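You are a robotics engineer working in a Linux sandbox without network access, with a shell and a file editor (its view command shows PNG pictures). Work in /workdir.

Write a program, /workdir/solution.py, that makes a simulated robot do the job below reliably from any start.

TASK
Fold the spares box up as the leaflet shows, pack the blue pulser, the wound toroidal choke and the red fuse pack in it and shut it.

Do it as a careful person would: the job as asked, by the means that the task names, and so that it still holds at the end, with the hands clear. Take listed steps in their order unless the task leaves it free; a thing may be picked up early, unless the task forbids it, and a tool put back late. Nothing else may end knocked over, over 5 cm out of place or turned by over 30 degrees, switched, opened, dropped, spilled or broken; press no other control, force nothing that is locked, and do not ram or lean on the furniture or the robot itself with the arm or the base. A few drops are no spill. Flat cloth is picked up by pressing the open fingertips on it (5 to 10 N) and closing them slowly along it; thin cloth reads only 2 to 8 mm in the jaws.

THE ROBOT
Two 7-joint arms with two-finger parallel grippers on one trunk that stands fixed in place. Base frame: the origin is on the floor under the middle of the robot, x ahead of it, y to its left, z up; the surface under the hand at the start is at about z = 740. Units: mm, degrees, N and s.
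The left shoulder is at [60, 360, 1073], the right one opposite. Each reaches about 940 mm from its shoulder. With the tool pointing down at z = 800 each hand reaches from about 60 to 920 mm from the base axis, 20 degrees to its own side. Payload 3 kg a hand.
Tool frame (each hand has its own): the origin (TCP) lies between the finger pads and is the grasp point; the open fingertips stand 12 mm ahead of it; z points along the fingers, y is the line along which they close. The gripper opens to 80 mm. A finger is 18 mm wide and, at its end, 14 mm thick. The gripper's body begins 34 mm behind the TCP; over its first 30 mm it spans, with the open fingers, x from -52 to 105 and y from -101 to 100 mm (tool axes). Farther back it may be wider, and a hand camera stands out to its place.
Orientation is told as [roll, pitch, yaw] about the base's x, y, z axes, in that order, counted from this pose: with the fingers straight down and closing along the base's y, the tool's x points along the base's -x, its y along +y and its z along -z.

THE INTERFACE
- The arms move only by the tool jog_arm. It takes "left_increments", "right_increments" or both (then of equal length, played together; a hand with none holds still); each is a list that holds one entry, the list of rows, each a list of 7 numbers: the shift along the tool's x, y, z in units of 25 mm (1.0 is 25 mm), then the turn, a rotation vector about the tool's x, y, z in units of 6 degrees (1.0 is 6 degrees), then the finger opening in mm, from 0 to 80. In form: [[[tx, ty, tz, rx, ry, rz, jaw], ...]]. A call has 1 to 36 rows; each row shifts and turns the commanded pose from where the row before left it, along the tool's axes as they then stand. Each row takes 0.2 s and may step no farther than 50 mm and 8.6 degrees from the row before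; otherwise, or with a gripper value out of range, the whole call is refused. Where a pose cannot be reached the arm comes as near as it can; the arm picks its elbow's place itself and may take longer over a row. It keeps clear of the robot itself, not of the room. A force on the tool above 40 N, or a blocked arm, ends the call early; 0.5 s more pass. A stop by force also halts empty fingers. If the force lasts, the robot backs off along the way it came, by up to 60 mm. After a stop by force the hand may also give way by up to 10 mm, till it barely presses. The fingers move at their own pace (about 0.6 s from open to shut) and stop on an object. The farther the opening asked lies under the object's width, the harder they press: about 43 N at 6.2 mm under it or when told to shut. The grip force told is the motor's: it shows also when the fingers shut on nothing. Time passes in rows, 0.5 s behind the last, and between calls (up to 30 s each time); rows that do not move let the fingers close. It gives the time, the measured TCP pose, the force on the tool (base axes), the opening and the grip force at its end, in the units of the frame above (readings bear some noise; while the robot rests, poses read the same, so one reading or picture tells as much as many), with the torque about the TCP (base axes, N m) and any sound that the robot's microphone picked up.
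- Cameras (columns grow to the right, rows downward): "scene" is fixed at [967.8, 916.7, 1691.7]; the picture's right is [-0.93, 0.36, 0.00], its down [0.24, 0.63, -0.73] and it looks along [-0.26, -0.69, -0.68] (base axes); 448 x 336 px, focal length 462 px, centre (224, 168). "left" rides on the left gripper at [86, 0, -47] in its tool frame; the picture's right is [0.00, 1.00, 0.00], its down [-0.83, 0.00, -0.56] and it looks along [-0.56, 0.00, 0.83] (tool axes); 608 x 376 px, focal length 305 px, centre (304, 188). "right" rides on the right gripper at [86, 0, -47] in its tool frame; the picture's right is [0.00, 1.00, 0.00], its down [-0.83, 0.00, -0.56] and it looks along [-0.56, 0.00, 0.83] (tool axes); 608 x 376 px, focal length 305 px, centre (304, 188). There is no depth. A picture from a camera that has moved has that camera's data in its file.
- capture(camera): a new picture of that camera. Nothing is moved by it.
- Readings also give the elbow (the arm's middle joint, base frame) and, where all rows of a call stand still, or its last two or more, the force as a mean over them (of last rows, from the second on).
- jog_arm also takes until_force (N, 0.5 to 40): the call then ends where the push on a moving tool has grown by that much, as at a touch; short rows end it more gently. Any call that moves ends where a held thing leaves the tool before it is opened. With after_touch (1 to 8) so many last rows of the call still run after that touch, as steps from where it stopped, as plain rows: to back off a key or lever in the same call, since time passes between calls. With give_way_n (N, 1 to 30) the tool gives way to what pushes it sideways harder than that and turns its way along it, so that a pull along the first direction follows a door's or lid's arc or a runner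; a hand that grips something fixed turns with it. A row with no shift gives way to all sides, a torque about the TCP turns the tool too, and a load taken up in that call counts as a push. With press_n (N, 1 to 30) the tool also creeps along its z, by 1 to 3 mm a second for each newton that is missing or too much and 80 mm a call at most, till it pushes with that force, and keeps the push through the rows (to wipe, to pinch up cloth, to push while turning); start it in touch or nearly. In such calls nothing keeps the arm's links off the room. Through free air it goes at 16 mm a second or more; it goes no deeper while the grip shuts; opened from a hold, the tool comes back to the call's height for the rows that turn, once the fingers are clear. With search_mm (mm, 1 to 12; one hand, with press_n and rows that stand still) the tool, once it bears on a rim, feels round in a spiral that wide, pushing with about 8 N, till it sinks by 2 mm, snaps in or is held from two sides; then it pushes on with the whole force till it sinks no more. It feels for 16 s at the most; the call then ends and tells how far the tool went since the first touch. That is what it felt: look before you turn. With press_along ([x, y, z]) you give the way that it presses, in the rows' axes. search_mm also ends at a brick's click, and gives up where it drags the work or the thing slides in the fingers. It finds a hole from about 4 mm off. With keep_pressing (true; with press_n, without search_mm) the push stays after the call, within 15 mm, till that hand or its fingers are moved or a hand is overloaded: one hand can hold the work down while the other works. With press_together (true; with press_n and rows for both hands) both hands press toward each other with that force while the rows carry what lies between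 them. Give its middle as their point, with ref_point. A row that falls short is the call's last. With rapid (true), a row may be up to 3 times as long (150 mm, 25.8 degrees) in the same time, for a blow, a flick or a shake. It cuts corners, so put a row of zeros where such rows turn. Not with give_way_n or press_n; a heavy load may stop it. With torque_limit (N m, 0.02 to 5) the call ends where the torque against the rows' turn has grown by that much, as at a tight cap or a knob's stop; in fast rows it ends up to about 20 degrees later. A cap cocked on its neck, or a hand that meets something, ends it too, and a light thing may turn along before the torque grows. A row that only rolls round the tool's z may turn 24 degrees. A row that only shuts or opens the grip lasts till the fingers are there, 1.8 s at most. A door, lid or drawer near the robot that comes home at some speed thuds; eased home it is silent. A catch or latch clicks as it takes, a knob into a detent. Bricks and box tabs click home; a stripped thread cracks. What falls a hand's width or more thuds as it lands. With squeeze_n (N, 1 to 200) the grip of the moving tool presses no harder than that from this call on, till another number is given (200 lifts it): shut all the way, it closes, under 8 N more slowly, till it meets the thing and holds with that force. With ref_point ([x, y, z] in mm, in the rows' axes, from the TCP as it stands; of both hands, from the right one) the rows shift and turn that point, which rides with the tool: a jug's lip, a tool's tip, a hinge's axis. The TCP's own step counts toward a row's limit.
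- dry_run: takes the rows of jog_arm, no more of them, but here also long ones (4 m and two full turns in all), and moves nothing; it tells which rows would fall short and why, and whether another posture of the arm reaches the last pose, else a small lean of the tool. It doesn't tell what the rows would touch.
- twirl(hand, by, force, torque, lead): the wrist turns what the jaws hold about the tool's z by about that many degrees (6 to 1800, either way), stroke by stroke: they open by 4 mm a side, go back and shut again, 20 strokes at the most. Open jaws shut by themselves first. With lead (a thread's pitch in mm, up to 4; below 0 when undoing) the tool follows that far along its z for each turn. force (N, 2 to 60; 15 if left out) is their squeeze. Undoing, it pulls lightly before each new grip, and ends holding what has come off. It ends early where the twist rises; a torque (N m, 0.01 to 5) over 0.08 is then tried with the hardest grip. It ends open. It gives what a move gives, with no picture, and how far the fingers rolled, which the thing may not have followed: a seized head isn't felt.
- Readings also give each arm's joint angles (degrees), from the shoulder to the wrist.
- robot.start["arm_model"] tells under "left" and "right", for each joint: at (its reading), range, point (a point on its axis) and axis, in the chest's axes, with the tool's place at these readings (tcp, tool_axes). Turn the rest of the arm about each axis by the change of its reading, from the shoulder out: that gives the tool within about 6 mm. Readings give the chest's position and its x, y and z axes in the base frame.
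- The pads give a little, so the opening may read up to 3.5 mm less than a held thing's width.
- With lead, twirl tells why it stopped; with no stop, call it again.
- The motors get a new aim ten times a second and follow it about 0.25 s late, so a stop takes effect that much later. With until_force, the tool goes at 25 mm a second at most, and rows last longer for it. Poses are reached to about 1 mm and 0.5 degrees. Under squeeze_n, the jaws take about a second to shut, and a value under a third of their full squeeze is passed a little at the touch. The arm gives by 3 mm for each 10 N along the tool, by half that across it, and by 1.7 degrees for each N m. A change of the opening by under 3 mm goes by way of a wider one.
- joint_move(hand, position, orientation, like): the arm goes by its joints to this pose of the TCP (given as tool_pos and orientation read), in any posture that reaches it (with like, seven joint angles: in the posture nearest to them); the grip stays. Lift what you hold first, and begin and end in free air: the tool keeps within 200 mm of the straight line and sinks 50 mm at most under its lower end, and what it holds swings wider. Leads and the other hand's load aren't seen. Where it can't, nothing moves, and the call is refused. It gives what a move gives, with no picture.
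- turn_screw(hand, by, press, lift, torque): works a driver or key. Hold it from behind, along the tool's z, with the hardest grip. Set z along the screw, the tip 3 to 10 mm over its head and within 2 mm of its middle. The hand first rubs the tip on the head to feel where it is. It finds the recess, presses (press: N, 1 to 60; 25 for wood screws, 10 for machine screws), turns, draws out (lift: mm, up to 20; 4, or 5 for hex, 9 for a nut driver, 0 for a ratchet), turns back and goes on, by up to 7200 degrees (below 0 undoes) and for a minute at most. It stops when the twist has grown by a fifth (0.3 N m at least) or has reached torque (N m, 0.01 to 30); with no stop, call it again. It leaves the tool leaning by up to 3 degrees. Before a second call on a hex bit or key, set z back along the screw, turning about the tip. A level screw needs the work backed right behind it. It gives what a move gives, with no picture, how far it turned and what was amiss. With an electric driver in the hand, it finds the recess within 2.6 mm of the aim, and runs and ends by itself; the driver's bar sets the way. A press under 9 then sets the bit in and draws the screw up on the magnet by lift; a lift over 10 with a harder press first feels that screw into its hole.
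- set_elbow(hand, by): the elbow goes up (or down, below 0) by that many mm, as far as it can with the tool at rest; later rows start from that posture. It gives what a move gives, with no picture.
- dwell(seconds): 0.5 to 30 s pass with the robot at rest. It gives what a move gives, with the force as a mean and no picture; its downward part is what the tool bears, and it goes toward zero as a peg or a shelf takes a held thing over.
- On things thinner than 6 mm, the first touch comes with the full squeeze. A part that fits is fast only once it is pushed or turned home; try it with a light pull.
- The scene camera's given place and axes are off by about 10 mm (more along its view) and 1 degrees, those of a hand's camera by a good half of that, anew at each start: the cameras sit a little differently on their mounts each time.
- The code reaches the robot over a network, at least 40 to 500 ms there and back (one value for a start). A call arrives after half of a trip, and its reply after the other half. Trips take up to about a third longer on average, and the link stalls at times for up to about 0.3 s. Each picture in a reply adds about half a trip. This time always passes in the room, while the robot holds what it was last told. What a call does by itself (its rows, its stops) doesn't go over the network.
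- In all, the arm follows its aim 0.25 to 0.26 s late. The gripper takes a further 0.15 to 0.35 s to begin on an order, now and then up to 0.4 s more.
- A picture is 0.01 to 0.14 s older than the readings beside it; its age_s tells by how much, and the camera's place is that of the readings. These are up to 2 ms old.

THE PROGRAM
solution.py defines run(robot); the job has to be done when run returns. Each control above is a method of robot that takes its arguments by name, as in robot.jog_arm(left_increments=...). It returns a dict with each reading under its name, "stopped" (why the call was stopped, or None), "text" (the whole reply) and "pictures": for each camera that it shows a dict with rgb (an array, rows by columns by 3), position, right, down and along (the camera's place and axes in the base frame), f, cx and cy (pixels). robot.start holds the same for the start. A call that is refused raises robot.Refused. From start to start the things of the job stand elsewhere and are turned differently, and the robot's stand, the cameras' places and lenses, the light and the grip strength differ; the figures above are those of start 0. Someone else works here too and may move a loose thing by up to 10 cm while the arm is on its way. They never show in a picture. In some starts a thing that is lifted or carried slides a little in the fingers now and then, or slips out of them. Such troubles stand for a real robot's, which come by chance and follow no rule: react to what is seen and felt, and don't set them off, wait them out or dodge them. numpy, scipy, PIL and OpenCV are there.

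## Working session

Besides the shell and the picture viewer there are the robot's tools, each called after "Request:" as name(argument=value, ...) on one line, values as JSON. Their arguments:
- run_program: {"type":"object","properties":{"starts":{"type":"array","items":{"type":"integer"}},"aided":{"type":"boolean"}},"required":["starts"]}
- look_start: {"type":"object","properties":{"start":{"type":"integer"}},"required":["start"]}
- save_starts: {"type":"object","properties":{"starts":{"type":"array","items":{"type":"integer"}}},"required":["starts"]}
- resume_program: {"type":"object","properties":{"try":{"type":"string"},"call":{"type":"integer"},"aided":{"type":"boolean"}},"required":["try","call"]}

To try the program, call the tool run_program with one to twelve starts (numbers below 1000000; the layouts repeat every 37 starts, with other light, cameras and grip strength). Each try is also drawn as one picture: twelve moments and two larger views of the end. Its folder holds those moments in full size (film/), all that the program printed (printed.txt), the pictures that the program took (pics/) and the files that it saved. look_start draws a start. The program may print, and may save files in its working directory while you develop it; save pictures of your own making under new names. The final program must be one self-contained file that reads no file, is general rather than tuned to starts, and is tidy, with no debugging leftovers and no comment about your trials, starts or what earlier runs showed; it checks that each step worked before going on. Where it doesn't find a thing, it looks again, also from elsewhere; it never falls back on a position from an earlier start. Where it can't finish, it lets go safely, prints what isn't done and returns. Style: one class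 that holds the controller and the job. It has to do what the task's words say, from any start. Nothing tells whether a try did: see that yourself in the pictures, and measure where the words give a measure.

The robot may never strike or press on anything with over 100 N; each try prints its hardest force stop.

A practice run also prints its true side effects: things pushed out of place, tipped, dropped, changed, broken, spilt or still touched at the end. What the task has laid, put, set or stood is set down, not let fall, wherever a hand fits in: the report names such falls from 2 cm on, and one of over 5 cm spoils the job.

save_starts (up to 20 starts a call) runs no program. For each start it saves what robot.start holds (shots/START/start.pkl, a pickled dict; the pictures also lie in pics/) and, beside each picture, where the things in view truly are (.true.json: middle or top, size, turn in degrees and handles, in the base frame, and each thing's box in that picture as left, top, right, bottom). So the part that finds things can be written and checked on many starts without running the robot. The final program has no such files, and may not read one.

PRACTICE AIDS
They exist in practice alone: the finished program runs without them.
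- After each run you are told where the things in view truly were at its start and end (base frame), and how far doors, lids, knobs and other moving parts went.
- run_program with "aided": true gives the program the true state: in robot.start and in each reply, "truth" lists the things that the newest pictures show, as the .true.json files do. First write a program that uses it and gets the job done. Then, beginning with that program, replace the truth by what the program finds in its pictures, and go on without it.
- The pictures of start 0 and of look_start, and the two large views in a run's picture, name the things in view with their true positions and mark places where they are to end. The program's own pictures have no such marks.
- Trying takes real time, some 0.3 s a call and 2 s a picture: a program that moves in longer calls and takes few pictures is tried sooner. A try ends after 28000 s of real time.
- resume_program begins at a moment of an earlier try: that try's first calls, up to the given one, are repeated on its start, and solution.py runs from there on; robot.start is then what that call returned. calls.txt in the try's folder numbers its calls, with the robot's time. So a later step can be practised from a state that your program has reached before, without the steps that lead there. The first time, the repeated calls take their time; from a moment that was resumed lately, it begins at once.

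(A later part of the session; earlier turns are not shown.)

```bash
cd /workdir && cat src/c_vision.py
```

```text
    # ------------------------------------------------------------------ seeing the box

    def panel_frames(self, angles):
        """For each panel, the axes and shift that take it from the flat blank to its place in the base frame."""
        frames = {}
        for name, (parent, point, axis, _) in PANELS.items():
            turn, (axes, shift) = rotation(axis * angles[name]), frames[parent] if parent else (self.box_axes, self.origin)
            frames[name] = axes @ turn, axes @ (point - turn @ point) + shift
        return frames

    def outlines(self, angles):
        return {name: PANELS[name][3] @ axes.T + shift for name, (axes, shift) in self.panel_frames(angles).items()}

    def look(self, camera):
        return prepared(camera, self.robot.capture(camera=camera)['pictures'][camera])

    def camera(self, view):
        """A view's eye, axes and focal length, with the corrections found for its camera."""
        fix = self.camera_fix[view['camera']]
        return view['position'] + view['axes'] @ fix[:3], view['axes'] @ rotation(fix[3:6]), view['f'] * (1 + fix[6] / 100)

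    def project(self, view, points):
        eye, axes, focal = self.camera(view)
        seen = (points - eye) @ axes
        return focal * seen[..., :2] / np.maximum(seen[..., 2:], 1) + (view['cx'], view['cy'])

    def rays(self, view, pixels):
        eye, axes, focal = self.camera(view)
        return eye, (pixels - (view['cx'], view['cy'])) / focal @ axes[:, :2].T + axes[:, 2]

    def cast(self, frames, eye, rays):
        """How far each ray goes till it meets the box, and what it meets: BACKDROP, INNER_FACE or OUTER_FACE."""
        depth, face = np.full(len(rays), np.inf), np.full(len(rays), BACKDROP)
        for name, (axes, shift) in frames.items():
            corners = PANELS[name][3] @ axes.T + shift - eye
            walls = np.cross(corners, np.roll(corners, 1, 0))
            inside = np.flatnonzero((walls * np.sign(walls[0] @ corners[1]) @ rays.T > 0).all(0))
            height = corners[0] @ axes[:, 2]
            distance = height / (rays[inside] @ axes[:, 2])
            nearer = distance < depth[inside]
            depth[inside[nearer]], face[inside[nearer]] = distance[nearer], INNER_FACE if height < 0 else OUTER_FACE
        return depth, face

    def estimate(self):
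        return np.concatenate([self.origin[:2], [self.yaw, *self.angle.values()], *self.camera_fix.values()])

    def assume(self, estimate):
        self.origin, self.yaw = vec(*estimate[:2], TABLE), estimate[2]
        self.angle = dict(zip(PANELS, estimate[3:]))
        self.camera_fix = dict(zip(CAMERAS, estimate[3 + len(PANELS):].reshape(len(CAMERAS), -1)))

    def mismatch(self, views):
        """In how many grid points the pictures and the estimate differ about where the card's brown side shows."""
        frames = self.panel_frames(self.angle)
        return sum(abs((self.cast(frames, *self.rays(view, view['grid']))[1] == INNER_FACE) - view['brown']).sum()
                   for view in views)

    def search(self, views, shift, turn, panels, effort):
        """Seeks the box within this shift and turn of its last place, with these panels anywhere in their ranges."""
        start = self.estimate()
        free = [0, 1, 2] + [3 + list(PANELS).index(panel) for panel in panels]
        bounds = np.r_[start[:3, None] + np.outer((shift, shift, turn), (-1, 1)), ANGLE_LIMITS][free]

        def cost(values):
            estimate = start.copy()
            estimate[free] = values
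            self.assume(estimate)
            return self.mismatch(views) + 8 * np.sum(abs(values - start[free]) / np.ptp(bounds, axis=1))

        return cost(lowest(cost, bounds, start[free], effort))

    def edge_points(self):
        return np.concatenate([EDGE_SAMPLES[name] @ axes.T + shift for name, (axes, shift) in self.panel_frames(self.angle).items()])

    def edge_offsets(self, view, points, blur):
        """For pairs of points along edges: the normal in the picture, the way to the edge seen there, and its weight."""
        pixels = self.project(view, points)
        normals = (pixels[:, 1] - pixels[:, 0])[:, ::-1] * (1, -1)
        normals /= np.linalg.norm(normals, axis=1, keepdims=True) + 1e-9
        steps = np.arange(-2.5 * blur - 1, 2.5 * blur + 1.1, .5)
        lines = pixels[:, :1] + steps[:, None] * normals[:, None]
        light, warmth = (np.gradient(sample(view[key], lines), .5, axis=1) for key in ('light', 'warmth'))
        contrast = np.hypot(light, 1.5 * warmth)
        peaks = (contrast[:, 1:-1] > contrast[:, :-2]) & (contrast[:, 1:-1] >= contrast[:, 2:])
        weights = peaks * ramp(contrast[:, 1:-1], .012, .1) * np.exp(-.5 * (steps[1:-1] / blur) ** 2)
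        total = weights.sum(1)
        return normals, weights @ steps[1:-1] / (total + 1e-9), total / (total + .15)

    def in_sight(self, view, points, margin=3):
        pixels, eye = self.project(view, points), self.camera(view)[0]
        framed = ((pixels > margin) & (pixels < vec(*view['light'].shape[::-1]) - margin)).all(1)
        return framed & (self.cast(self.panel_frames(self.angle), eye, points - eye)[0] > .999)

    def refine(self, views, spread, blurs):
        """Draws the box's edges onto those in the pictures. Returns how well these bear out each point in sight."""
        start, free = self.estimate(), np.flatnonzero(spread)
        for blur in blurs:
            estimate, points = self.estimate(), self.edge_points()
            shown = [self.in_sight(view, points[:, 0]) for view in views]
            found = [self.edge_offsets(view, points, blur) for view in views]

            def across(trial):
                self.assume(trial)
                moved = self.edge_points()[:, 0]
                return np.concatenate([(self.project(view, moved) * edges[0]).sum(1) for view, edges in zip(views, found)])

            slopes = (np.array([across(estimate + .1 * nudge) for nudge in np.eye(len(start))[free]]) - across(estimate)) / .1
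            offsets, weights = (np.concatenate([edges[i] for edges in found]) for i in (1, 2))
            weighted = slopes * weights * np.concatenate(shown) / (2 * blur) ** 2
            stiffness = spread[free] ** -2.
            estimate[free] += np.linalg.solve(weighted @ slopes.T + np.diag(stiffness),
                                              weighted @ offsets + stiffness * (start - estimate)[free])
            estimate[3:3 + len(PANELS)] = np.clip(estimate[3:3 + len(PANELS)], *ANGLE_LIMITS.T)
            self.assume(estimate)
        return weights[np.concatenate(shown)]

    def find_blank(self, views):
        """Seeks the flat blank all over the table."""
        found = []
        for self.yaw in (0, 90, 180, 270):
            self.origin = vec(580, 0, TABLE)
            found.append((self.search(views, 280, 55, (), 12), self.yaw, self.origin))
        _, self.yaw, self.origin = min(found, key=lambda option: option[0])

    def calibrate(self, views):
        spread = np.r_[30, 30, 5, np.zeros(len(PANELS)), np.outer((1, 1, 2), CAMERA_SPREAD).ravel()]
        return self.refine(views, spread, (14, 12, 10, 8, 8, 6, 6, 4, 4, 3, 3, 2, 2, 1.5, 1.5))

    def fit_box(self, views, expected, shift=10, turn=4):
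        """Fits the box from how it was and from how it should be now. Returns the share of edges that the best fit finds."""
        before, fits = self.estimate(), []
        for angles, free in (({}, ()), (expected, ()), (expected, expected))[:3 if expected else 1]:
            self.assume(before)
            self.angle.update(angles)
            self.search(views, shift, turn, free, 20 if free or shift > 10 else 6)
            loose = [12 if name in expected else 5 if abs(angle) > 8 else .5 for name, angle in self.angle.items()]
            support = self.refine(views, np.r_[5, 5, 2, 0, loose[1:], np.zeros(7 * len(CAMERAS))], (9, 7, 5, 5, 4, 3, 3, 2, 2, 1.5))
            fits.append((self.mismatch(views) + np.sum(.8 - support), support.mean(), self.estimate()))
        _, share, estimate = min(fits, key=lambda fit: fit[0])
        self.assume(estimate)
        return share

    def look_from(self, height, lid_place, tray_place):
        usual, self.free_z = self.free_z, height
        self.station({hand: self.within_reach(hand, dict(place, z=height, lx=0, ly=0, jaw=80))
                      for hand, place in ((self.lid_hand, lid_place), (self.tray_hand, tray_place))})
        self.free_z = usual
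        return [self.look(hand) for hand in HANDS]

    def look_along(self):
        x = self.stagger() + 20
        return self.look_from(HIGH_Z, to(-x, 125, az=90), to(x, -115, az=-90))

    def look_over(self):
        """Pictures along and across the flat blank; the hands get there by a high way."""
        return self.look_along() + self.look_from(150.0, to(-130, 35, az=180), to(90, -35, az=0))

    # ------------------------------------------------------------------ seeing the other things

    def find_leaflet(self, views):
        """Seeks the rim of the leaflet's light face all around the box, first coarsely and then finely."""
        rim, directions = along_outline(LEAFLET, 40)
        inward = np.cross(unit(np.cross(directions[0], -directions[-1])), directions)
        blank_faces = [cv2.morphologyEx(view['light'], cv2.MORPH_CLOSE, np.ones((5, 5))) for view in views]

        def best_place(yaw, places, gap):
            axes, score = rotation((0, 0, yaw)), np.zeros(len(places))
            for view, light in zip(views, blank_faces):
                inner, outer = (self.project(view, (places[:, None] + rim + inward * step) @ axes.T + self.origin) for step in (gap, -gap))
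                framed = ((outer > 0) & (outer < light.shape[::-1])).all(2)
                rise = sample(light, inner) - sample(light, outer)
                score += (framed * np.clip(np.where(rim[:, 2] > 60, abs(rise) / 2, rise) - .04, -.1, .15)).sum(1)
            return score.max(), yaw, places[score.argmax()]

        yaw, place = 0, vec(0, 290, 0)
        for turns, (width, depth), gap in ((range(0, 360, 4), (300, 130), 14), (range(-5, 6), (27, 27), 5)):
            places = place + np.mgrid[-width:width:gap, -depth:depth:gap, :1].reshape(3, -1).T
            _, yaw, place = max((best_place(yaw + turn, places, gap) for turn in turns), key=lambda found: found[0])
        self.leaflet = (1.02 * LEAFLET + place - (0, 6, 0)) @ rotation((0, 0, yaw)).T + self.origin

    def blobs(self, view, part):
        """For each patch of the part's colour and about its size: where it would lie, and its hull with the black next to it."""
        colour = view['colours'][part].astype(np.uint8)
        reach = 3 if view['camera'] == 'scene' else 9
        count, labels = cv2.connectedComponents(cv2.dilate(colour, np.ones((reach, reach))))
        for label in range(1, count):
            hull = cv2.convexHull(cv2.findNonZero(colour * (labels == label)))
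            eye, ray = self.rays(view, (hull.min(0) + hull.max(0))[0] / 2)
            depth = (TABLE + 12 - eye[2]) / min(ray[2], -1e-3)
            spot, scale = eye + depth * ray, view['f'] / depth
            if np.linalg.norm(spot - self.origin) < 600 and 80 < cv2.contourArea(hull) / scale ** 2 < 7000:
                patch = cv2.fillConvexPoly(np.zeros_like(colour), hull, 1)
                distance = cv2.distanceTransform(1 - patch, cv2.DIST_L2, 3) / scale
                around = np.percentile(view['light'][(distance > 8) & (distance < 30)], 70)
                black = (view['light'] < around - .7) & (view['warmth'] < .25) & (distance < BLACK_RIM[part])
                joined = cv2.connectedComponents((black | (distance < max(2, 1.5 / scale))).astype(np.uint8))[1]
                whole = patch | (black & (joined == joined[patch > 0][0]))
                yield spot, cv2.convexHull(cv2.findNonZero(whole)).astype(np.float32)

    def fit_part(self, view, part, spot, hull, size):
        """The place and turn at which the part's shape covers the hull best, as (share in common, centre, yaw, size)."""
        shape, (height, width) = silhouette(part, size), view['light'].shape
        floor = TABLE + CARD * (abs(self.box_axes.T @ (spot - self.origin)) < WALL_Y).all()

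        def cost(values):
            points = shape @ rotation((0, 0, values[2])).T + (*values[:2], floor)
            model = cv2.convexHull(np.clip(self.project(view, points), 0, (width, height)).astype(np.float32))
            common = cv2.intersectConvexConvex(model, hull)[0]
            return -common / max(cv2.contourArea(model) + cv2.contourArea(hull) - common, common, 1)

        guess = vec(*spot[:2], 0)
        best = lowest(cost, guess[:, None] + np.outer((20, 20, 110), (-1, 1)), guess, 30)
        cut_off = hull.min() < 1 or (hull >= (width - 1, height - 1)).any()
        return -cost(best) - .25 * cut_off, vec(*best[:2], floor), best[2], size

    def find_part(self, part, views, least):
        """Takes the part's place from the best picture of it, if its shape fits that well. It is likeliest to lie flat."""
        x, y, z = PARTS[part]
        found = False
        for view in views:
            for blob in self.blobs(view, part):
                fits = [self.fit_part(view, part, *blob, (x, y, z))]
                if view['camera'] in HANDS and fits[0][0] < .88:
                    tipped = (self.fit_part(view, part, *blob, size) for size in ((x, z, y), (y, z, x)))
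                    fits += [fit for fit in tipped if fit[0] > .92]
                share, *place = max(fits, key=lambda fit: fit[0])
                share -= .1 * (view['camera'] == 'scene')
                if share > least:
                    least, self.parts[part], found = share, place, True
        return found

    def seek(self, part):
        """Looks for a part with all cameras: at once, with the arms drawn back, and from over the box."""
        def draw_back():
            for hand in HANDS:
                self.park(hand)
                self.travel(hand, to(az=self.in_box(vec(0, 0, 0, 180, 0, 0, 0))[3]))

        def over_box():
            self.hover('left', vec(*self.origin[:2], TABLE + self.free_z, 180, 0, 0, 80))

        for move in (self.rise, draw_back, over_box):
            move()
            if self.find_part(part, [self.look(camera) for camera in CAMERAS], .45):
                return
        raise RuntimeError(f'finding the {part}')

    def locate(self, part, hand):
        if not self.find_part(part, [self.look(hand)], .6):
            self.seek(part)

    def find_all(self):
        """Finds the blank, sets the cameras right by it, and then finds the leaflet and the parts."""
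        views = [prepared(camera, picture) for camera, picture in self.reading['pictures'].items()]
        for _ in range(3):
            self.find_blank(views)
            self.calibrate(views)
            self.share_work()
            views += self.look_over()
            if self.calibrate(views).mean() > GOOD_FIT:
                break
            views = [self.look(camera) for camera in CAMERAS]
            self.camera_fix = {camera: np.zeros(7) for camera in CAMERAS}
        else:
            raise RuntimeError('finding the blank')
        self.first_origin = self.origin
        self.find_leaflet(views)
        for part in PARTS:
            self.find_part(part, views, .45)

    def survey(self, expected):
        """Finds the box again, farther off too if it has moved, and any part that is plainly in sight."""
        views = [self.look(camera) for camera in (CAMERAS if self.free_z > 150 else HANDS)]
        before = self.estimate()
        if self.fit_box(views, expected) < GOOD_FIT:
            self.assume(before)
            views += [self.look('scene')] + self.look_along()
            if self.fit_box(views, expected, 130, 35) < POOR_FIT:
                raise RuntimeError('finding the box again')
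        for part in PARTS:
            self.find_part(part, views, .86)
```

```bash
cd /workdir && head -330 src/d_job.py
```

```text
    # ------------------------------------------------------------------ folding

    def step(self, what, done, action, expected=None, tries=3):
        """Repeats an action until the pictures show that it has worked. It should leave panels at the expected angles."""
        for _ in range(tries):
            if done():
                return
            try:
                action()
            except InterruptedError as trouble:
                print(f'{what}: {trouble}')
                self.let_go()
            self.rise()
            self.survey(expected or {})
        if not done():
            raise RuntimeError(what)

    def crowding(self, axis):
        """From 0 to 1, how much room to the side the far arm needs when the hands work along the box's x or y."""
        in_line = self.box_axes[:2, axis] @ unit(self.origin[:2]) * (-1, 1)[axis]
        far_hand = self.lid_hand if in_line > 0 else self.tray_hand
        return np.interp(abs(in_line), {'left': (.85, 1), 'right': (.55, .92)}[far_hand], (0, 1))

    def stagger(self):
        return 15 + 30 * self.crowding(1)

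    def crease(self, panel):
        """Hand, point on the crease, outward azimuth, width and the hand's lean along the crease, to its own side."""
        if panel == 'flap':
            return self.lid_hand, vec(-15, FLAP_Y), 90, FLAP_WIDTH, vec(-14, 0)
        side = -1 if 'left' in panel else 1
        hand = self.lid_hand if side < 0 else self.tray_hand
        if 'side' in panel:
            def room(y):
                pose = self.in_base(hand, vec(side * (SIDE_X + SIDE_WIDTH + 16), y, 0, 90 - 90 * side, 0, 0, 30))
                return min(8, self.clearance(hand, pose, self.obstacles())) - abs(y + side * 30 * self.crowding(0)) / 20

            return hand, vec(side * SIDE_X, max(range(-50, 51, 5), key=room)), 90 - 90 * side, SIDE_WIDTH, vec(0, 0)
        if side < 0:
            return hand, vec(-WING_X, 200 + 25 * self.crowding(0)), 180, WING_WIDTH, vec(0, 0)
        return hand, vec(WING_X, 200), 0, WING_WIDTH, vec(0, -12)

    def lift_edge(self, hand, across, outward, width, angle, crush=0):
        """Catches a flat panel's edge by friction and bends it up, so that a gap stays under it.

        The finger's arc shrinks by crush on the way, which drives the crease down onto the table.
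        """
        for _ in range(3):
            self.skim_table(hand, across(0, 0)['z'])
            depth = self.bear_on(hand, lambda d: across(FINGER + width - d, SKIM), vec(*outward, 0), 6, 13)
            arc = [(width - crush * ramp(a, 8, 40)) * heading(a) for a in (2, 5, 8, 12, *range(17, angle + 1, 7))]
            self.go(hand, *(across(FINGER + out - depth, SKIM + up) for out, up in arc))
            caught = self.force(hand) @ vec(*outward, 1) > 3
            self.origin = self.origin - self.box_axes[:, :2] @ outward * (depth - 3)
            self.go(hand, across(width + 17, 4 + width * sin(angle), n=3), across(width + 17, 7, n=2),
                    across(width + 17, 2.5, n=2))
            if caught:
                return

    def fold_panel(self, panel, bend_to, lean, hold_at, hold_lean):
        """Folds a side, wing or flap by bend_to degrees, from which it springs back by about two fifths."""
        hand, hinge, az, width, sway = self.crease(panel)
        outward, dip = heading(az), FINGER_END * sin(np.linalg.norm(sway))

        def across(distance, z, tilt=0, **more):
            lx, ly = tilt * outward + sway
            return to(*(hinge + outward * distance), z + dip, lx=lx, ly=ly, **more)

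        def under_edge(angle):
            return across(FINGER + (width - 4) * cos(angle), max(2.5, (width - 4) * sin(angle) - 6.5),
                          np.interp(angle, (12, 60), (0, min(lean, 10))))

        def on_face(angle, **more):
            radius, off = .66 * width, CARD / 2 + FINGER * abs(sin(angle + lean))
            return across(radius * cos(angle) + off * sin(angle), radius * sin(angle) - off * cos(angle), lean, **more)

        lx, ly = -hold_lean * outward
        hold = to(*hinge + hold_at, az=az + 180, lx=lx, ly=ly, jaw=80 if 'side' in panel else 60)
        now = self.angle[panel]
        first = float(np.clip(now - 15, 12, 60))
        start = across(width - 4, 7) if now < 10 else across(width * cos(now) + 15, under_edge(first)['z'] - dip)
        self.hold_and_reach(hand, dict(start, az=az, jaw=0 if dip else 30), hold)
        if now < 10:  # coming from over the card, the fingers cannot land on a part that lies close by
            self.go(hand, across(width + 15, 7, n=4), across(width + 15, 4, n=2), across(width + 15, SKIM, n=4))
            self.lift_edge(hand, across, outward, width, 38)
        path = [dict(under_edge(first), n=3)] + [under_edge(a) for a in np.linspace(first, 76, 8)[1:]]
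        if bend_to > 90:
            sweep = np.linspace(95, bend_to, 2 + int(bend_to - 95) // 15)
            path += [on_face(a, n=2 if a < 135 else 5) for a in sweep] + [to(n=14)]
            path += [on_face(a) for a in sweep[::-2]] + [across(22, .8 * width, lean, n=2)]
        self.go(hand, *path, across(width + 15, width, n=3))

    def fold_sides(self):
        left, right, y = 'left side', 'right side', 65 * self.crowding(0)
        self.step('raising the first side', lambda: self.angle[left] > 22,
                  lambda: self.fold_panel(left, 76, 10, (112, -y), 8), {left: 38})
        self.step('folding the second side', lambda: self.angle[right] > 72,
                  lambda: self.fold_panel(right, 156, 15, (-115, y), 12), {right: 82, 'right front ear': -25, 'right back ear': -25})
        self.step('folding the first side', lambda: self.angle[left] > 72,
                  lambda: self.fold_panel(left, 156, 20, (128, -y), 0), {left: 82, 'left front ear': -20, 'left back ear': -20})

    def fold_ear(self, ear, side, end):
        """Swings an ear inward with the pad of the outer finger; low at first, lest the side lean in."""
        hand, jaw, bend_to = self.lid_hand if end > 0 else self.tray_hand, 32, 154

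        def at(angle, z):
            off = CARD / 2 + 7 * abs(cos(angle)) + FINGER * abs(sin(angle))
            return to(side * (SIDE_X - 40 * sin(angle) + off * cos(angle) - 7 - jaw / 2),
                      end * (EAR_Y + 40 * cos(angle) + off * sin(angle)), z)

        hold = to(end * min(self.stagger(), 35), -end * 115, az=-end * 90, lx=0, ly=-end * 18, jaw=70)
        gap = 7 + SIDE_WIDTH * max(0, cos(self.angle[PANELS[ear][0]]))
        start = dict(at(min(-20, self.angle[ear]), 11), az=end * 90, lx=0, ly=end * 12, jaw=jaw + 2 * gap)
        self.hold_and_reach(hand, start, hold)
        self.go(hand, to(jaw=jaw, n=2), *(at(a, 11) for a in (-15, 0, 15, 30, 45)), at(60, 14), at(75, 18), at(90, 20),
                *(at(a, 20) for a in np.linspace(102, bend_to, 5)), to(n=18),
                *(at(a, 24) for a in np.linspace(bend_to - 15, 45, 5)))

    def fold_ears(self):
        for end, name in ((-1, 'front'), (1, 'back')):
            for side, ear in ((-1, f'left {name} ear'), (1, f'right {name} ear')):
                self.step(f'folding a {name} ear', lambda: self.angle[ear] > 65, lambda: self.fold_ear(ear, side, end), {ear: 85})

    def back_hold(self):
        return to(-self.stagger(), 114, az=90, lx=0, ly=20, jaw=50)

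    def curl_front(self):
        """Creases the inner wall and stands it up. Pushing down on its edge keeps the narrow wall top from giving way."""
        hand, width = self.tray_hand, 46

        def across(distance, z, **more):
            return to(0, -INNER_Y - distance, z, **more)

        def on_edge(angle):
            overlap = np.interp(angle, (25, 90), (5, 18))
            return across(FINGER - 4 + width * cos(angle), max(2.5, 2 + width * sin(angle) - overlap))

        def on_face(angle):
            return across(*(vec(FINGER, 3) + 27 * heading(angle) + CARD / 2 * heading(angle - 90)), n=2)

        now = self.front_slope()
        first = float(np.clip(now - 20, 12, 50))
        start = across(width + 15, SKIM if now < 12 else on_edge(first)['z'], az=-90, lx=0, ly=0, jaw=12)
        self.hold_and_reach(hand, start, self.back_hold(), press=25)
        if now < 12:
            self.lift_edge(hand, across, vec(0, -1), width, 66, crush=5)
        self.go(hand, dict(on_edge(first), n=3), *(on_edge(a) for a in np.linspace(first, 90, 10)[1:]),
                *(on_face(a) for a in (115, 132, 149)), to(n=8), across(2, 32, n=2), across(28, 55, n=2))

    def front_slope(self):
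        return sum(self.angle[panel] for panel in FRONT)

    def raise_front(self):
        hand = self.tray_hand

        def at(angle):
            return to(0, -WALL_Y - 50 * cos(angle) + 20 * sin(angle / 9), 22 + 49 * sin(angle), ly=angle / 9)

        self.hold_and_reach(hand, to(0, -135, 22, az=0, lx=0, ly=0, jaw=60), self.back_hold())
        self.go(hand, to(y=-130, jaw=0, n=6), *(at(a) for a in np.linspace(10, 88, 9)), to(n=10),
                to(y=-105, jaw=70, ly=0, n=4), to(y=-115, z=110, n=2))

    def roll_front(self):
        """Stands the front wall up, rolls the inner wall over the ears and down, and presses its tabs into the slots."""
        hand, x = self.tray_hand, max(0, self.stagger() - 22)

        def pad(y, z, lean=-15, jaw=60, n=2):
            """Places the end of the inner finger's pad."""
            return to(x, y - jaw / 2 * cos(lean), z + jaw / 2 * sin(lean), ly=lean, jaw=jaw, n=n)

        on_back_ears = to(0, EAR_Y + 2, az=90, lx=0, ly=20, jaw=80)
        self.hold_and_reach(hand, dict(pad(-160, 57), az=0, lx=0), on_back_ears, height=48, press=12)
        self.go(self.lid_hand, to(y=EAR_Y - 1, z=42, jaw=61, n=5))
        self.go(hand, pad(-124, 58, n=3), pad(-103, 65), pad(-70, 66, n=3), pad(-58, 55), pad(-54, 42),
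                pad(-51, 29, jaw=50), pad(-53, 18, -17, 36, 3))
        told = self.go(hand, to(y=-73, z=13, jaw=0, n=3), to(n=2))
        told += self.go(hand, to(y=-EAR_Y, z=11, ly=-8, n=4))
        told += self.go(hand, to(y=-EAR_Y, z=10, ly=0, n=4))
        self.go(self.lid_hand, to(y=84, z=56, n=2), to(-20, 115, 80, n=2))
        for _ in range(3):
            told += self.go(hand, to(z=3, n=3)) + self.go(hand, to(n=3), to(z=-7, n=6), to(n=4), squeeze_n=2)
            told += self.go(hand, to(z=0, n=4), squeeze_n=200)
            if 'click' in told:
                break
        self.go(hand, to(z=9, n=2), to(jaw=70, n=4))

    def fold_front(self):
        def edge_height():
            return self.outlines(self.angle)['inner wall'][1, 2] - TABLE

        self.step('lifting the inner wall', lambda: self.front_slope() > 55, self.curl_front, dict(zip(FRONT, (0, 15, 58))))
        self.step('raising the front wall', lambda: edge_height() > 68, self.raise_front, dict(zip(FRONT, (41, 12, 38))))
        self.step('locking the inner wall', lambda: self.front_slope() > 255, self.roll_front, dict(zip(FRONT, (89, 85, 95))))

    def slide_needed(self, lid_points, tray_points, most):
        """The slide along y that brings these (x, y, lx, ly) in easy reach, best by no more than most from the first place."""
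        slid = self.box_axes[:, 1] @ (self.origin - self.first_origin)

        def drawbacks(slide):
            stretches = [self.stretch(hand, self.in_base(hand, vec(x, y + slide, 0, 0, lx, ly, 0)))
                         for hand, points in ((self.lid_hand, lid_points), (self.tray_hand, tray_points))
                         for x, y, lx, ly in points]
            astray = max(most, slid + slide) - min(0, slide) / 2
            return max(ARM_SPAN, *stretches), astray, -min(ARM_CRAMPED, *stretches), abs(slide)

        return min(np.arange(-260, 240, 5.), key=drawbacks)

    def slide_blank(self, distance):
        """Draws the flat blank along its own length, with the fingertips of both hands pressed on it."""
        y = 0 if distance > 0 else -115
        places = self.station({self.lid_hand: to(-35, y + 240, az=90, lx=0, ly=0, jaw=60),
                               self.tray_hand: to(35, y, az=-90, lx=0, ly=0, jaw=60)})
        self.move({hand: [dict(place, z=12), to(z=5, n=3), to(z=0, n=3),
                          to(y=place['y'] + distance, n=int(abs(distance) / 8) + 2), to(z=12, n=3)]
                   for hand, place in places.items()})
        self.origin = self.origin + self.box_axes[:, 1] * distance * .8

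    def slide_tray(self, distance):
        """Draws the box along its own length by its front wall."""
        hand, grip, rows = self.tray_hand, to(0, -EAR_Y, az=0, lx=0, ly=0, jaw=50), int(abs(distance) / 20) + 2
        self.station({hand: grip, self.lid_hand: to(-70, 130 + max(distance, 0), az=90, lx=0, ly=0, jaw=50)})
        self.go(hand, dict(grip, z=22, n=5), to(jaw=0, n=5), to(y=distance - EAR_Y, n=rows), to(n=2), to(jaw=50, n=4))
        self.origin = self.origin + self.box_axes[:, 1] * distance

    def bring_in_reach(self, slide, *needs):
        self.step('sliding the box into reach', lambda: abs(self.slide_needed(*needs)) < 18,
                  lambda: slide(self.slide_needed(*needs)))

    def raise_lid(self):
        """Folds the back wall: one hand holds a side while the other swings the lid up by its flap."""
        hand, holder, room = self.lid_hand, self.tray_hand, self.crowding(0)

        def at(angle, **more):
            lean = max(0, angle - 25) * (.45 - .12 * room)
            tip = vec(WALL_Y, CARD / 2) + (FLAP_Y - WALL_Y) * heading(angle) + 12.5 * heading(90 + lean)
            return to(-46, *tip, lx=0, ly=-lean, **more)

        self.station({hand: dict(at(0), y=FLAP_Y + 8, az=180, jaw=60),
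                      holder: to(SIDE_X, -56, az=-90, lx=0, ly=-16 - 12 * room, jaw=40)})
        self.move({hand: [to(z=14, n=5), at(0, jaw=0, n=6)], holder: [to(z=33, n=5), to(jaw=0, n=6)]})
        self.free_z = 200.0
        with contextlib.suppress(InterruptedError):  # a swing that is cut short still has to be eased back
            self.go(hand, *(at(a) for a in np.linspace(6, 96 - 10 * room, 19)), to(n=17))
        reached = azimuth(self.place(hand)[1:3] - (WALL_Y, 0))
        self.go(hand, *(at(a) for a in np.linspace(reached - 8, max(0, reached - 58), 9)), to(jaw=70, n=4), to(z=self.free_z, n=3))
        self.go(holder, to(jaw=40, n=3))

    def fold_lid(self):
        self.bring_in_reach(self.slide_tray, [(-134, 200, 0, 0), (-15, 332, -14, 0)],
                            [(134, 200, 0, -12), (47, 192, 16, 0), (0, -EAR_Y, 0, 0)], -70)
        self.step('folding the flap', lambda: self.angle['flap'] > 52,
                  lambda: self.fold_panel('flap', 112, 15, (self.stagger() + 10, -103), 0), {'flap': 64})
        room = self.crowding(0)
        for wing, lean, hold_at in (('left wing', 11 + 5 * room, (124, -8 - 25 * room)), ('right wing', 11, (-124, 22 * room))):
            self.step('folding a wing', lambda: self.angle[wing] > 87,
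                      lambda: self.fold_panel(wing, 178, lean, hold_at, lean), {wing: 95})
        self.bring_in_reach(self.slide_tray, [(-35, 283, 0, 0), (-25, 265, 0, 22)], [(25, -145, 0, -25)], 15)

    def fold_tray(self):
        self.bring_in_reach(self.slide_blank, [(-145, 0, 0, 0), (92, 101, 0, 12), (-92, 101, 0, 12)],
                            [(145, 0, 0, 0), (-92, -101, 0, -12), (0, -195, 0, -15)], 0)
        self.fold_sides()
        self.fold_ears()
        self.fold_front()

    # ------------------------------------------------------------------ packing

    def obstacles(self, part=None, back_wall=None):
        """Points on the other parts, on the leaflet and, with its back wall at that angle, on the box."""
        outlines = [rectangle(centre, yaw, size, TABLE + size[2])
                    for name, (centre, yaw, size) in self.parts.items() if name != part]
        if back_wall is not None:
            outlines += self.outlines(dict(self.angle, **{'back wall': back_wall})).values()
        outlines += list(np.linspace(self.leaflet[:2], self.leaflet[:1:-1], 12))
        return np.concatenate([along_outline(outline, 15)[0] for outline in outlines])

    def clearance(self, hand, pose, points):
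        """The least gap between these points and the hand or forearm. Shut jaws are taken to hold a part."""
        axes, span = self.tool_axes(pose), pose[6] / 2 + FINGER_END
        fingers = ((-FINGER, FINGER), (-span, span), (4, 46)) if pose[6] else ((-32, 32), (-42, 42), (-4, 46))
        boxes = np.array(HAND_BOXES + [fingers])
        outside = abs(((points - pose[:3]) @ axes * (1, 1, -1))[:, None] - boxes.mean(2)) - np.ptp(boxes, axis=2) / 2
        gap = (np.linalg.norm(np.maximum(outside, 0), axis=2) + np.minimum(outside.max(2), 0)).min()
        wrist = self.wrist(hand, pose)
        forearm = unit(SHOULDER[hand] - wrist)
        nearest = wrist + np.outer(np.clip((points - wrist) @ forearm, -50, 400), forearm)
        to_own_shoulder = (np.linalg.norm((vec(wrist, pose[:3]) - SHOULDER[hand])[:, :2], axis=1) - (0, 70)).min()
        return min(gap, np.linalg.norm(points - nearest, axis=1).min() - 70, (to_own_shoulder - 250) / 3)

    def cheapest(self, options, points, room):
        """Of options (cost, hand, poses), the best once a lack of room around the poses is added to the cost."""
        best = np.inf, None, None
        for cost, hand, poses in sorted(options, key=lambda option: option[0]):
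            total = cost
            for pose in poses:
                if total < best[0]:
                    total = max(total, cost + 3 * (room - self.clearance(hand, pose, points)))
            if total < best[0]:
                best = total, hand, poses
        return best

    def plan_grasp(self, part, back_wall):
        """The least awkward grasp as (cost, hand, pose). A far part is taken with the wrist leaning back."""
        centre, yaw, size = self.parts[part]
        options = []
        for hand, turn in itertools.product(HANDS, range(0, 360, 15)):
            skew, az = abs(wrap(4 * turn)) / 4, wrap(yaw + turn, MID_AZIMUTH[hand])
            jaw, twist = min(80, size[0] * abs(sin(turn)) + size[1] * abs(cos(turn)) + 20), abs(az - MID_AZIMUTH[hand])
            for lean, short in ((0, 0), (-10, 0), (10, 0), (20, 0), (30, 0), (40, 0), (42, 10)):
                tip = centre + vec(*-short * heading(az), max(4, 2 + FINGER * abs(sin(lean)), size[2] - 30))
                pose = vec(*tip, az, *-lean * heading(az), jaw)
                if self.stretch(hand, pose) < ARM_SPAN + 5 and twist < 150:
                    cost = .6 * abs(lean) + .7 * skew + short + twist / 40
                    cost += (hand == 'left') * (8 + max(0, -centre[1]) / 5)
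                    options.append((cost, hand, [pose + vec(0, 0, up, 0, 0, 0, 0) for up in (0, 50, 100)] + [self.backed(pose, 76)]))
        if not options:
            raise RuntimeError(f'reaching the {part}')
        cost, hand, poses = self.cheapest(options, self.obstacles(part, back_wall), 10)
        return cost, hand, poses[0]

    def plan_carry(self, part, back_wall, hand, grasp, x, y, az):
        """A low way from a grasp to over a place, as (cost, poses). The hand comes upright on the way."""
        start, options = self.in_box(grasp), []
        low = 68 + np.hypot(*start[4:6]) / 2
        for z, turn, (share_x, share_y), out in itertools.product(
                (low, 130, 200), (0, -40, 40, -80, 80), ((.5, .5), (0, .7), (0, .2), (.7, 0)), (0, -30, 30, 70)):
            via = start[:2] + (vec(x, y) - start[:2]) * (share_x, share_y) + (out * np.sign(start[0]), 0)
            pose, poses = vec(*grasp[:2], TABLE + z, *grasp[3:6], 0), []
            for waypoint in (to(*via, az=start[3] + turn, lx=start[4] / 2, ly=start[5] / 2), to(x, y, lx=0, ly=0), to(az=az)):
                poses += self.interpolate(hand, [waypoint], pose)
```

```bash
cd /workdir && tail -n +331 src/d_job.py; cat src/e_run.py; cat dev/mk dev/S dev/PP
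```

```text
                pose = poses[-1]
            strain = max(0, *(self.stretch(hand, pose) - ARM_SPAN - 5 for pose in poses))
            options.append(((z - low) / 4 + len(poses) / 8 + abs(out) / 30 + 20 * strain, hand, poses))
        return self.cheapest(options, self.obstacles(part, back_wall), 12)[::2]

    def park(self, hand):
        """Takes a hand away from the other one, then up and out to its own side."""
        back, out = (PARKING[hand] - self.origin) @ self.box_axes
        if np.linalg.norm(self.in_box(self.aim[hand])[:3] - out) > 30:
            aside = to(y=min(0, self.place(hand)[1])) if hand == self.tray_hand else to()
            self.travel(hand, self.upward(hand), aside, to(*back[:2], lx=0, ly=0), to(*back), to(*out))

    def backed(self, pose, rise):
        """The pose drawn back along the tool until it is that much higher."""
        axis = self.tool_axes(pose)[:, 2]
        return pose + vec(*axis * rise / axis[2], 0, 0, 0, 0)

    def hover(self, hand, pose):
        """Takes one hand to a pose by a high way, with the other out of its way."""
        place = self.waypoint(pose)
        way = [dict(place, n=3)]
        self.park(self.other(hand))
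        if np.linalg.norm((pose - self.aim[hand])[[0, 1, 3]]) > 25:
            way = [self.within_reach(hand, to(z=HIGH_Z)), self.within_reach(hand, dict(place, z=HIGH_Z))] + way
        self.travel(hand, *way)

    def pick(self, part):
        """Grips a part, after a look from close by. Returns the hand and its pose."""
        _, hand, grasp = self.plan_grasp(part, self.angle['back wall'])
        for _ in range(4):
            self.hover(hand, self.backed(grasp, 76))
            self.locate(part, hand)
            _, hand, grasp = self.plan_grasp(part, self.angle['back wall'])
            if np.linalg.norm((self.backed(grasp, 76) - self.aim[hand])[[0, 1, 3]]) < 20:
                break
        self.hover(hand, self.backed(grasp, 76))
        self.go(hand, dict(self.waypoint(self.backed(grasp, 32)), n=2), resumes=0)
        self.go(hand, dict(self.waypoint(grasp), n=4), until_force=5, resumes=0)
        self.go(hand, to(jaw=0, n=4), resumes=0)
        if not min(self.parts[part][2][:2]) - 7 < self.reading[hand + '_width'] < grasp[6] - 5:
            raise InterruptedError('the grasp missed')
        self.carrier = hand
        return hand, grasp

    def transfer(self, part, x, y, az, floor):
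        """Carries a part to a place and sets it down with a light grip, in which it can settle flat."""
        hand, grasp = self.pick(part)
        width = self.reading[hand + '_width']
        _, poses = self.plan_carry(part, self.angle['back wall'], hand, grasp, x, y, az)
        way = [self.waypoint(pose) for pose in poses]
        self.travel(hand, to(z=way[0]['z'], n=3), *way, to(z=floor + 12 + np.hypot(*grasp[4:6]) / 2, n=3))
        self.parts[part] = self.origin + self.box_axes @ (x, y, floor), *self.parts[part][1:]
        self.go(hand, to(n=2), to(z=floor + 3.5, n=5), squeeze_n=8, resumes=0)
        self.carrier = None
        self.go(hand, to(jaw=min(80, width + 10), n=4), to(z=75, n=4), squeeze_n=200)
        self.locate(part, hand)

    def let_go(self):
        """Opens the hands, after lowering a part that is held until it touches down."""
        for hand in HANDS:
            jaw = max(70, self.aim[hand][6])
            if hand == self.carrier and self.reading[hand + '_width'] > 15:
                self.jog({hand: self.interpolate(hand, [to(z=5, n=12)])}, until_force=3)
                jaw = min(80, self.reading[hand + '_width'] + 16)
            self.jog({hand: self.interpolate(hand, [to(jaw=jaw, n=4)])}, squeeze_n=200)
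        self.carrier = None

    def barred_by_lid(self, part):
        def cost(back_wall):
            grasp_cost, hand, grasp = self.plan_grasp(part, back_wall)
            return grasp_cost + self.plan_carry(part, back_wall, hand, grasp, *PLACES[part])[0]

        return cost(42) > cost(self.angle['back wall']) + 18

    def fetch(self, part):
        """Brings a part to where the box's side has lain."""
        side = np.sign(self.box_axes[:, 0] @ sum(centre - self.origin for centre, _, _ in self.parts.values()))
        others = [centre for name, (centre, _, _) in self.parts.items() if name != part]

        def room(y):
            spot = self.origin + self.box_axes @ (side * 124, y, 0)
            return min([np.linalg.norm(spot - other) for other in others] + [90]) - abs(y - 30) / 10

        self.transfer(part, side * 124, max(range(-40, 71, 10), key=room), 90 + 90 * side, 0)

    def packed(self, part):
        centre, _, size = self.parts[part]
        return np.linalg.norm((self.box_axes.T @ (centre - self.origin))[:2] - PLACES[part][:2]) < 20 and size[2] < 44

    def pack(self):
        for part in PARTS.keys() - self.parts.keys():
            self.seek(part)
        for part in PARTS:
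            self.step(f'fetching the {part}', lambda: not self.barred_by_lid(part), lambda: self.fetch(part))
        self.step('folding the back wall', lambda: self.angle['back wall'] > 20, self.raise_lid, dict(zip(BACK, (35, 5, 53))))
        for part in PARTS:
            self.step(f'packing the {part}', lambda: self.packed(part), lambda: self.transfer(part, *PLACES[part], CARD))

    # ------------------------------------------------------------------ shutting

    def shut_lid(self):
        """One hand swings the lid over; the other keeps the box from sliding and then tucks the flap in."""
        pusher, tucker, x = self.lid_hand, self.tray_hand, 26
        rest = min(self.lid_slope(), 35)
        wall_rises = (rest, 98) if self.angle['lid'] < 18 else (70, 155)  # a creased lid draws the wall up later

        def on_lid(slope, **more):
            wall = np.interp(slope, wall_rises, (rest, 90))
            lean = np.interp(slope, (130, 158, 170, 178), (22, 31, 31, 22))
            along, overlap = max(slope, 90 - lean), np.interp(slope, (55, 90), (20, 38))
            corner = vec(WALL_Y, CARD / 2) + (TOP_Y - WALL_Y) * heading(wall) + (FLAP_Y - TOP_Y) * heading(slope)
            off = CARD / 2 + FINGER * abs(sin(along + lean))
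            return to(-x, *corner - overlap * heading(along) + off * heading(along - 90), ly=lean, **more)

        def tuck(y, z, n=3):
            return to(x, y - FINGER * cos(25), z - FINGER * sin(25), n=n)

        start = on_lid(rest - 3)
        self.station({pusher: dict(start, y=start['y'] + 12 + FLAP_WIDTH * cos(rest + 50), az=90, lx=0, jaw=40),
                      tucker: dict(tuck(-100, 30), az=-90, lx=0, ly=-25, jaw=50)})
        self.move({pusher: [to(z=start['z'], n=6)], tucker: [tuck(-100, 30, 6), tuck(-82, 30)]})
        self.go(pusher, *(on_lid(a) for a in np.linspace(rest - 3, 130, 21)))
        self.go(tucker, tuck(-135, 30), dict(tuck(-135, 91), jaw=30))
        self.go(pusher, *(on_lid(a) for a in np.linspace(135, 158, 6)))
        self.go(tucker, tuck(-100, 91), tuck(-87, 89), tuck(-77, 80), tuck(-67, 75))
        for reach in (-58, -52, -46):
            self.go(tucker, tuck(reach, 73))
            self.move({pusher: [on_lid(165, n=5), to(n=2)], tucker: [tuck(reach, 68, 5)]})
            if self.force(pusher)[2] < 10:
                break
            self.go(pusher, on_lid(158, n=2))
        self.move({pusher: [on_lid(170, n=4)], tucker: [tuck(-67, 65, 4)]})
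        self.go(tucker, tuck(-130, 66, 4))
        self.go(pusher, on_lid(176, n=3), on_lid(180, n=4), to(n=10))
        self.go(pusher, to(z=75, n=3))

    def lid_slope(self):
        return self.angle['back wall'] + self.angle['lid']

    def is_shut(self):
        return self.lid_slope() > 173 and self.angle['back wall'] > 78

    def run(self):
        try:
            self.find_all()
            self.fold_tray()
            self.fold_lid()
            self.pack()
            self.step('shutting the lid', self.is_shut, self.shut_lid, dict(zip(BACK, (89, 92, 87))))
        except (RuntimeError, InterruptedError, self.robot.Refused) as trouble:
            print(f'Not done: {trouble}, and all that follows it.')
            self.let_go()
            self.rise()

def run(robot):
    BoxPacker(robot).run()
#!/bin/bash
# mk 'python statements' [class] [run call]
cd /workdir; cat src/[a-d]_*.py dev/aid.py > solution.py
python3 - "$@" >> solution.py <<'P'
import sys,glob,pickle
a=sys.argv[1:]; cls=a[1] if len(a)>1 else 'Aided'
print(f"def run(robot):\n    s = {cls}(robot)")
if len(a)>2:
    f=glob.glob(f'/workdir/runs/{a[2]}*/**/records.pkl',recursive=True)[0]
    R=[pickle.loads(r) for r in pickle.load(open(f,'rb'))]; r=[r for r in R if r['n']<=int(a[3])][-1]
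    print(f"    r = pickle.loads({pickle.dumps(r)!r}); s.__dict__.update(r['state']); s.robot.T = {{**r['T'], **s.robot.T}}; s.robot.n = {a[3]}; s.angle.setdefault('floor', 0.)")
print("    try:\n        "+a[0]+"\n    except Exception: print(traceback.format_exc()[-600:])")
P
#!/bin/bash
# short log: only troubles and the last state
for d in /workdir/runs/$1*; do echo "== $(basename $d)"; python3 - $d/log.txt <<'P'
import sys,re
st={};n=0
for l in open(sys.argv[1]):
    l=re.sub(' +',' ',l.strip()).replace('[ ','[')
    if l.startswith('yaw') or not l: continue
    if not l.startswith('#'): print('  '+l[:160]); continue
    f=l.split()[1]; st.update({k:v for k,v in re.findall(r' ([A-Z]+)=(-?\d+)',l)})
    if f=='bear_on' and l.endswith((': th',': t')): continue
    if '//' in l and 'click' not in l:
        n+=1
        if n<14: print('  '+re.sub(r' (e[lr]|flip.)=-?\d+|approached as far as the arm can|; the commanded.*','',l)[:210])
print('  end',' '.join(k+v for k,v in st.items()))
P
done
cd /workdir; dev/P "$(cat dev/ALL)" | sed 's/ RW:c-1//; s/ packr:c-1//; s/ shut:h-[5-8]//; s/ pack.:L-\([0-9]\|1[0-4]\)\b//g; s/ .R[12]\?0\/1\?[0-9]+[0-9]\( \|$\)/ /g; s/ .R[12]\?0\/1\?[0-9]+[0-9]\( \|$\)/ /g'
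```

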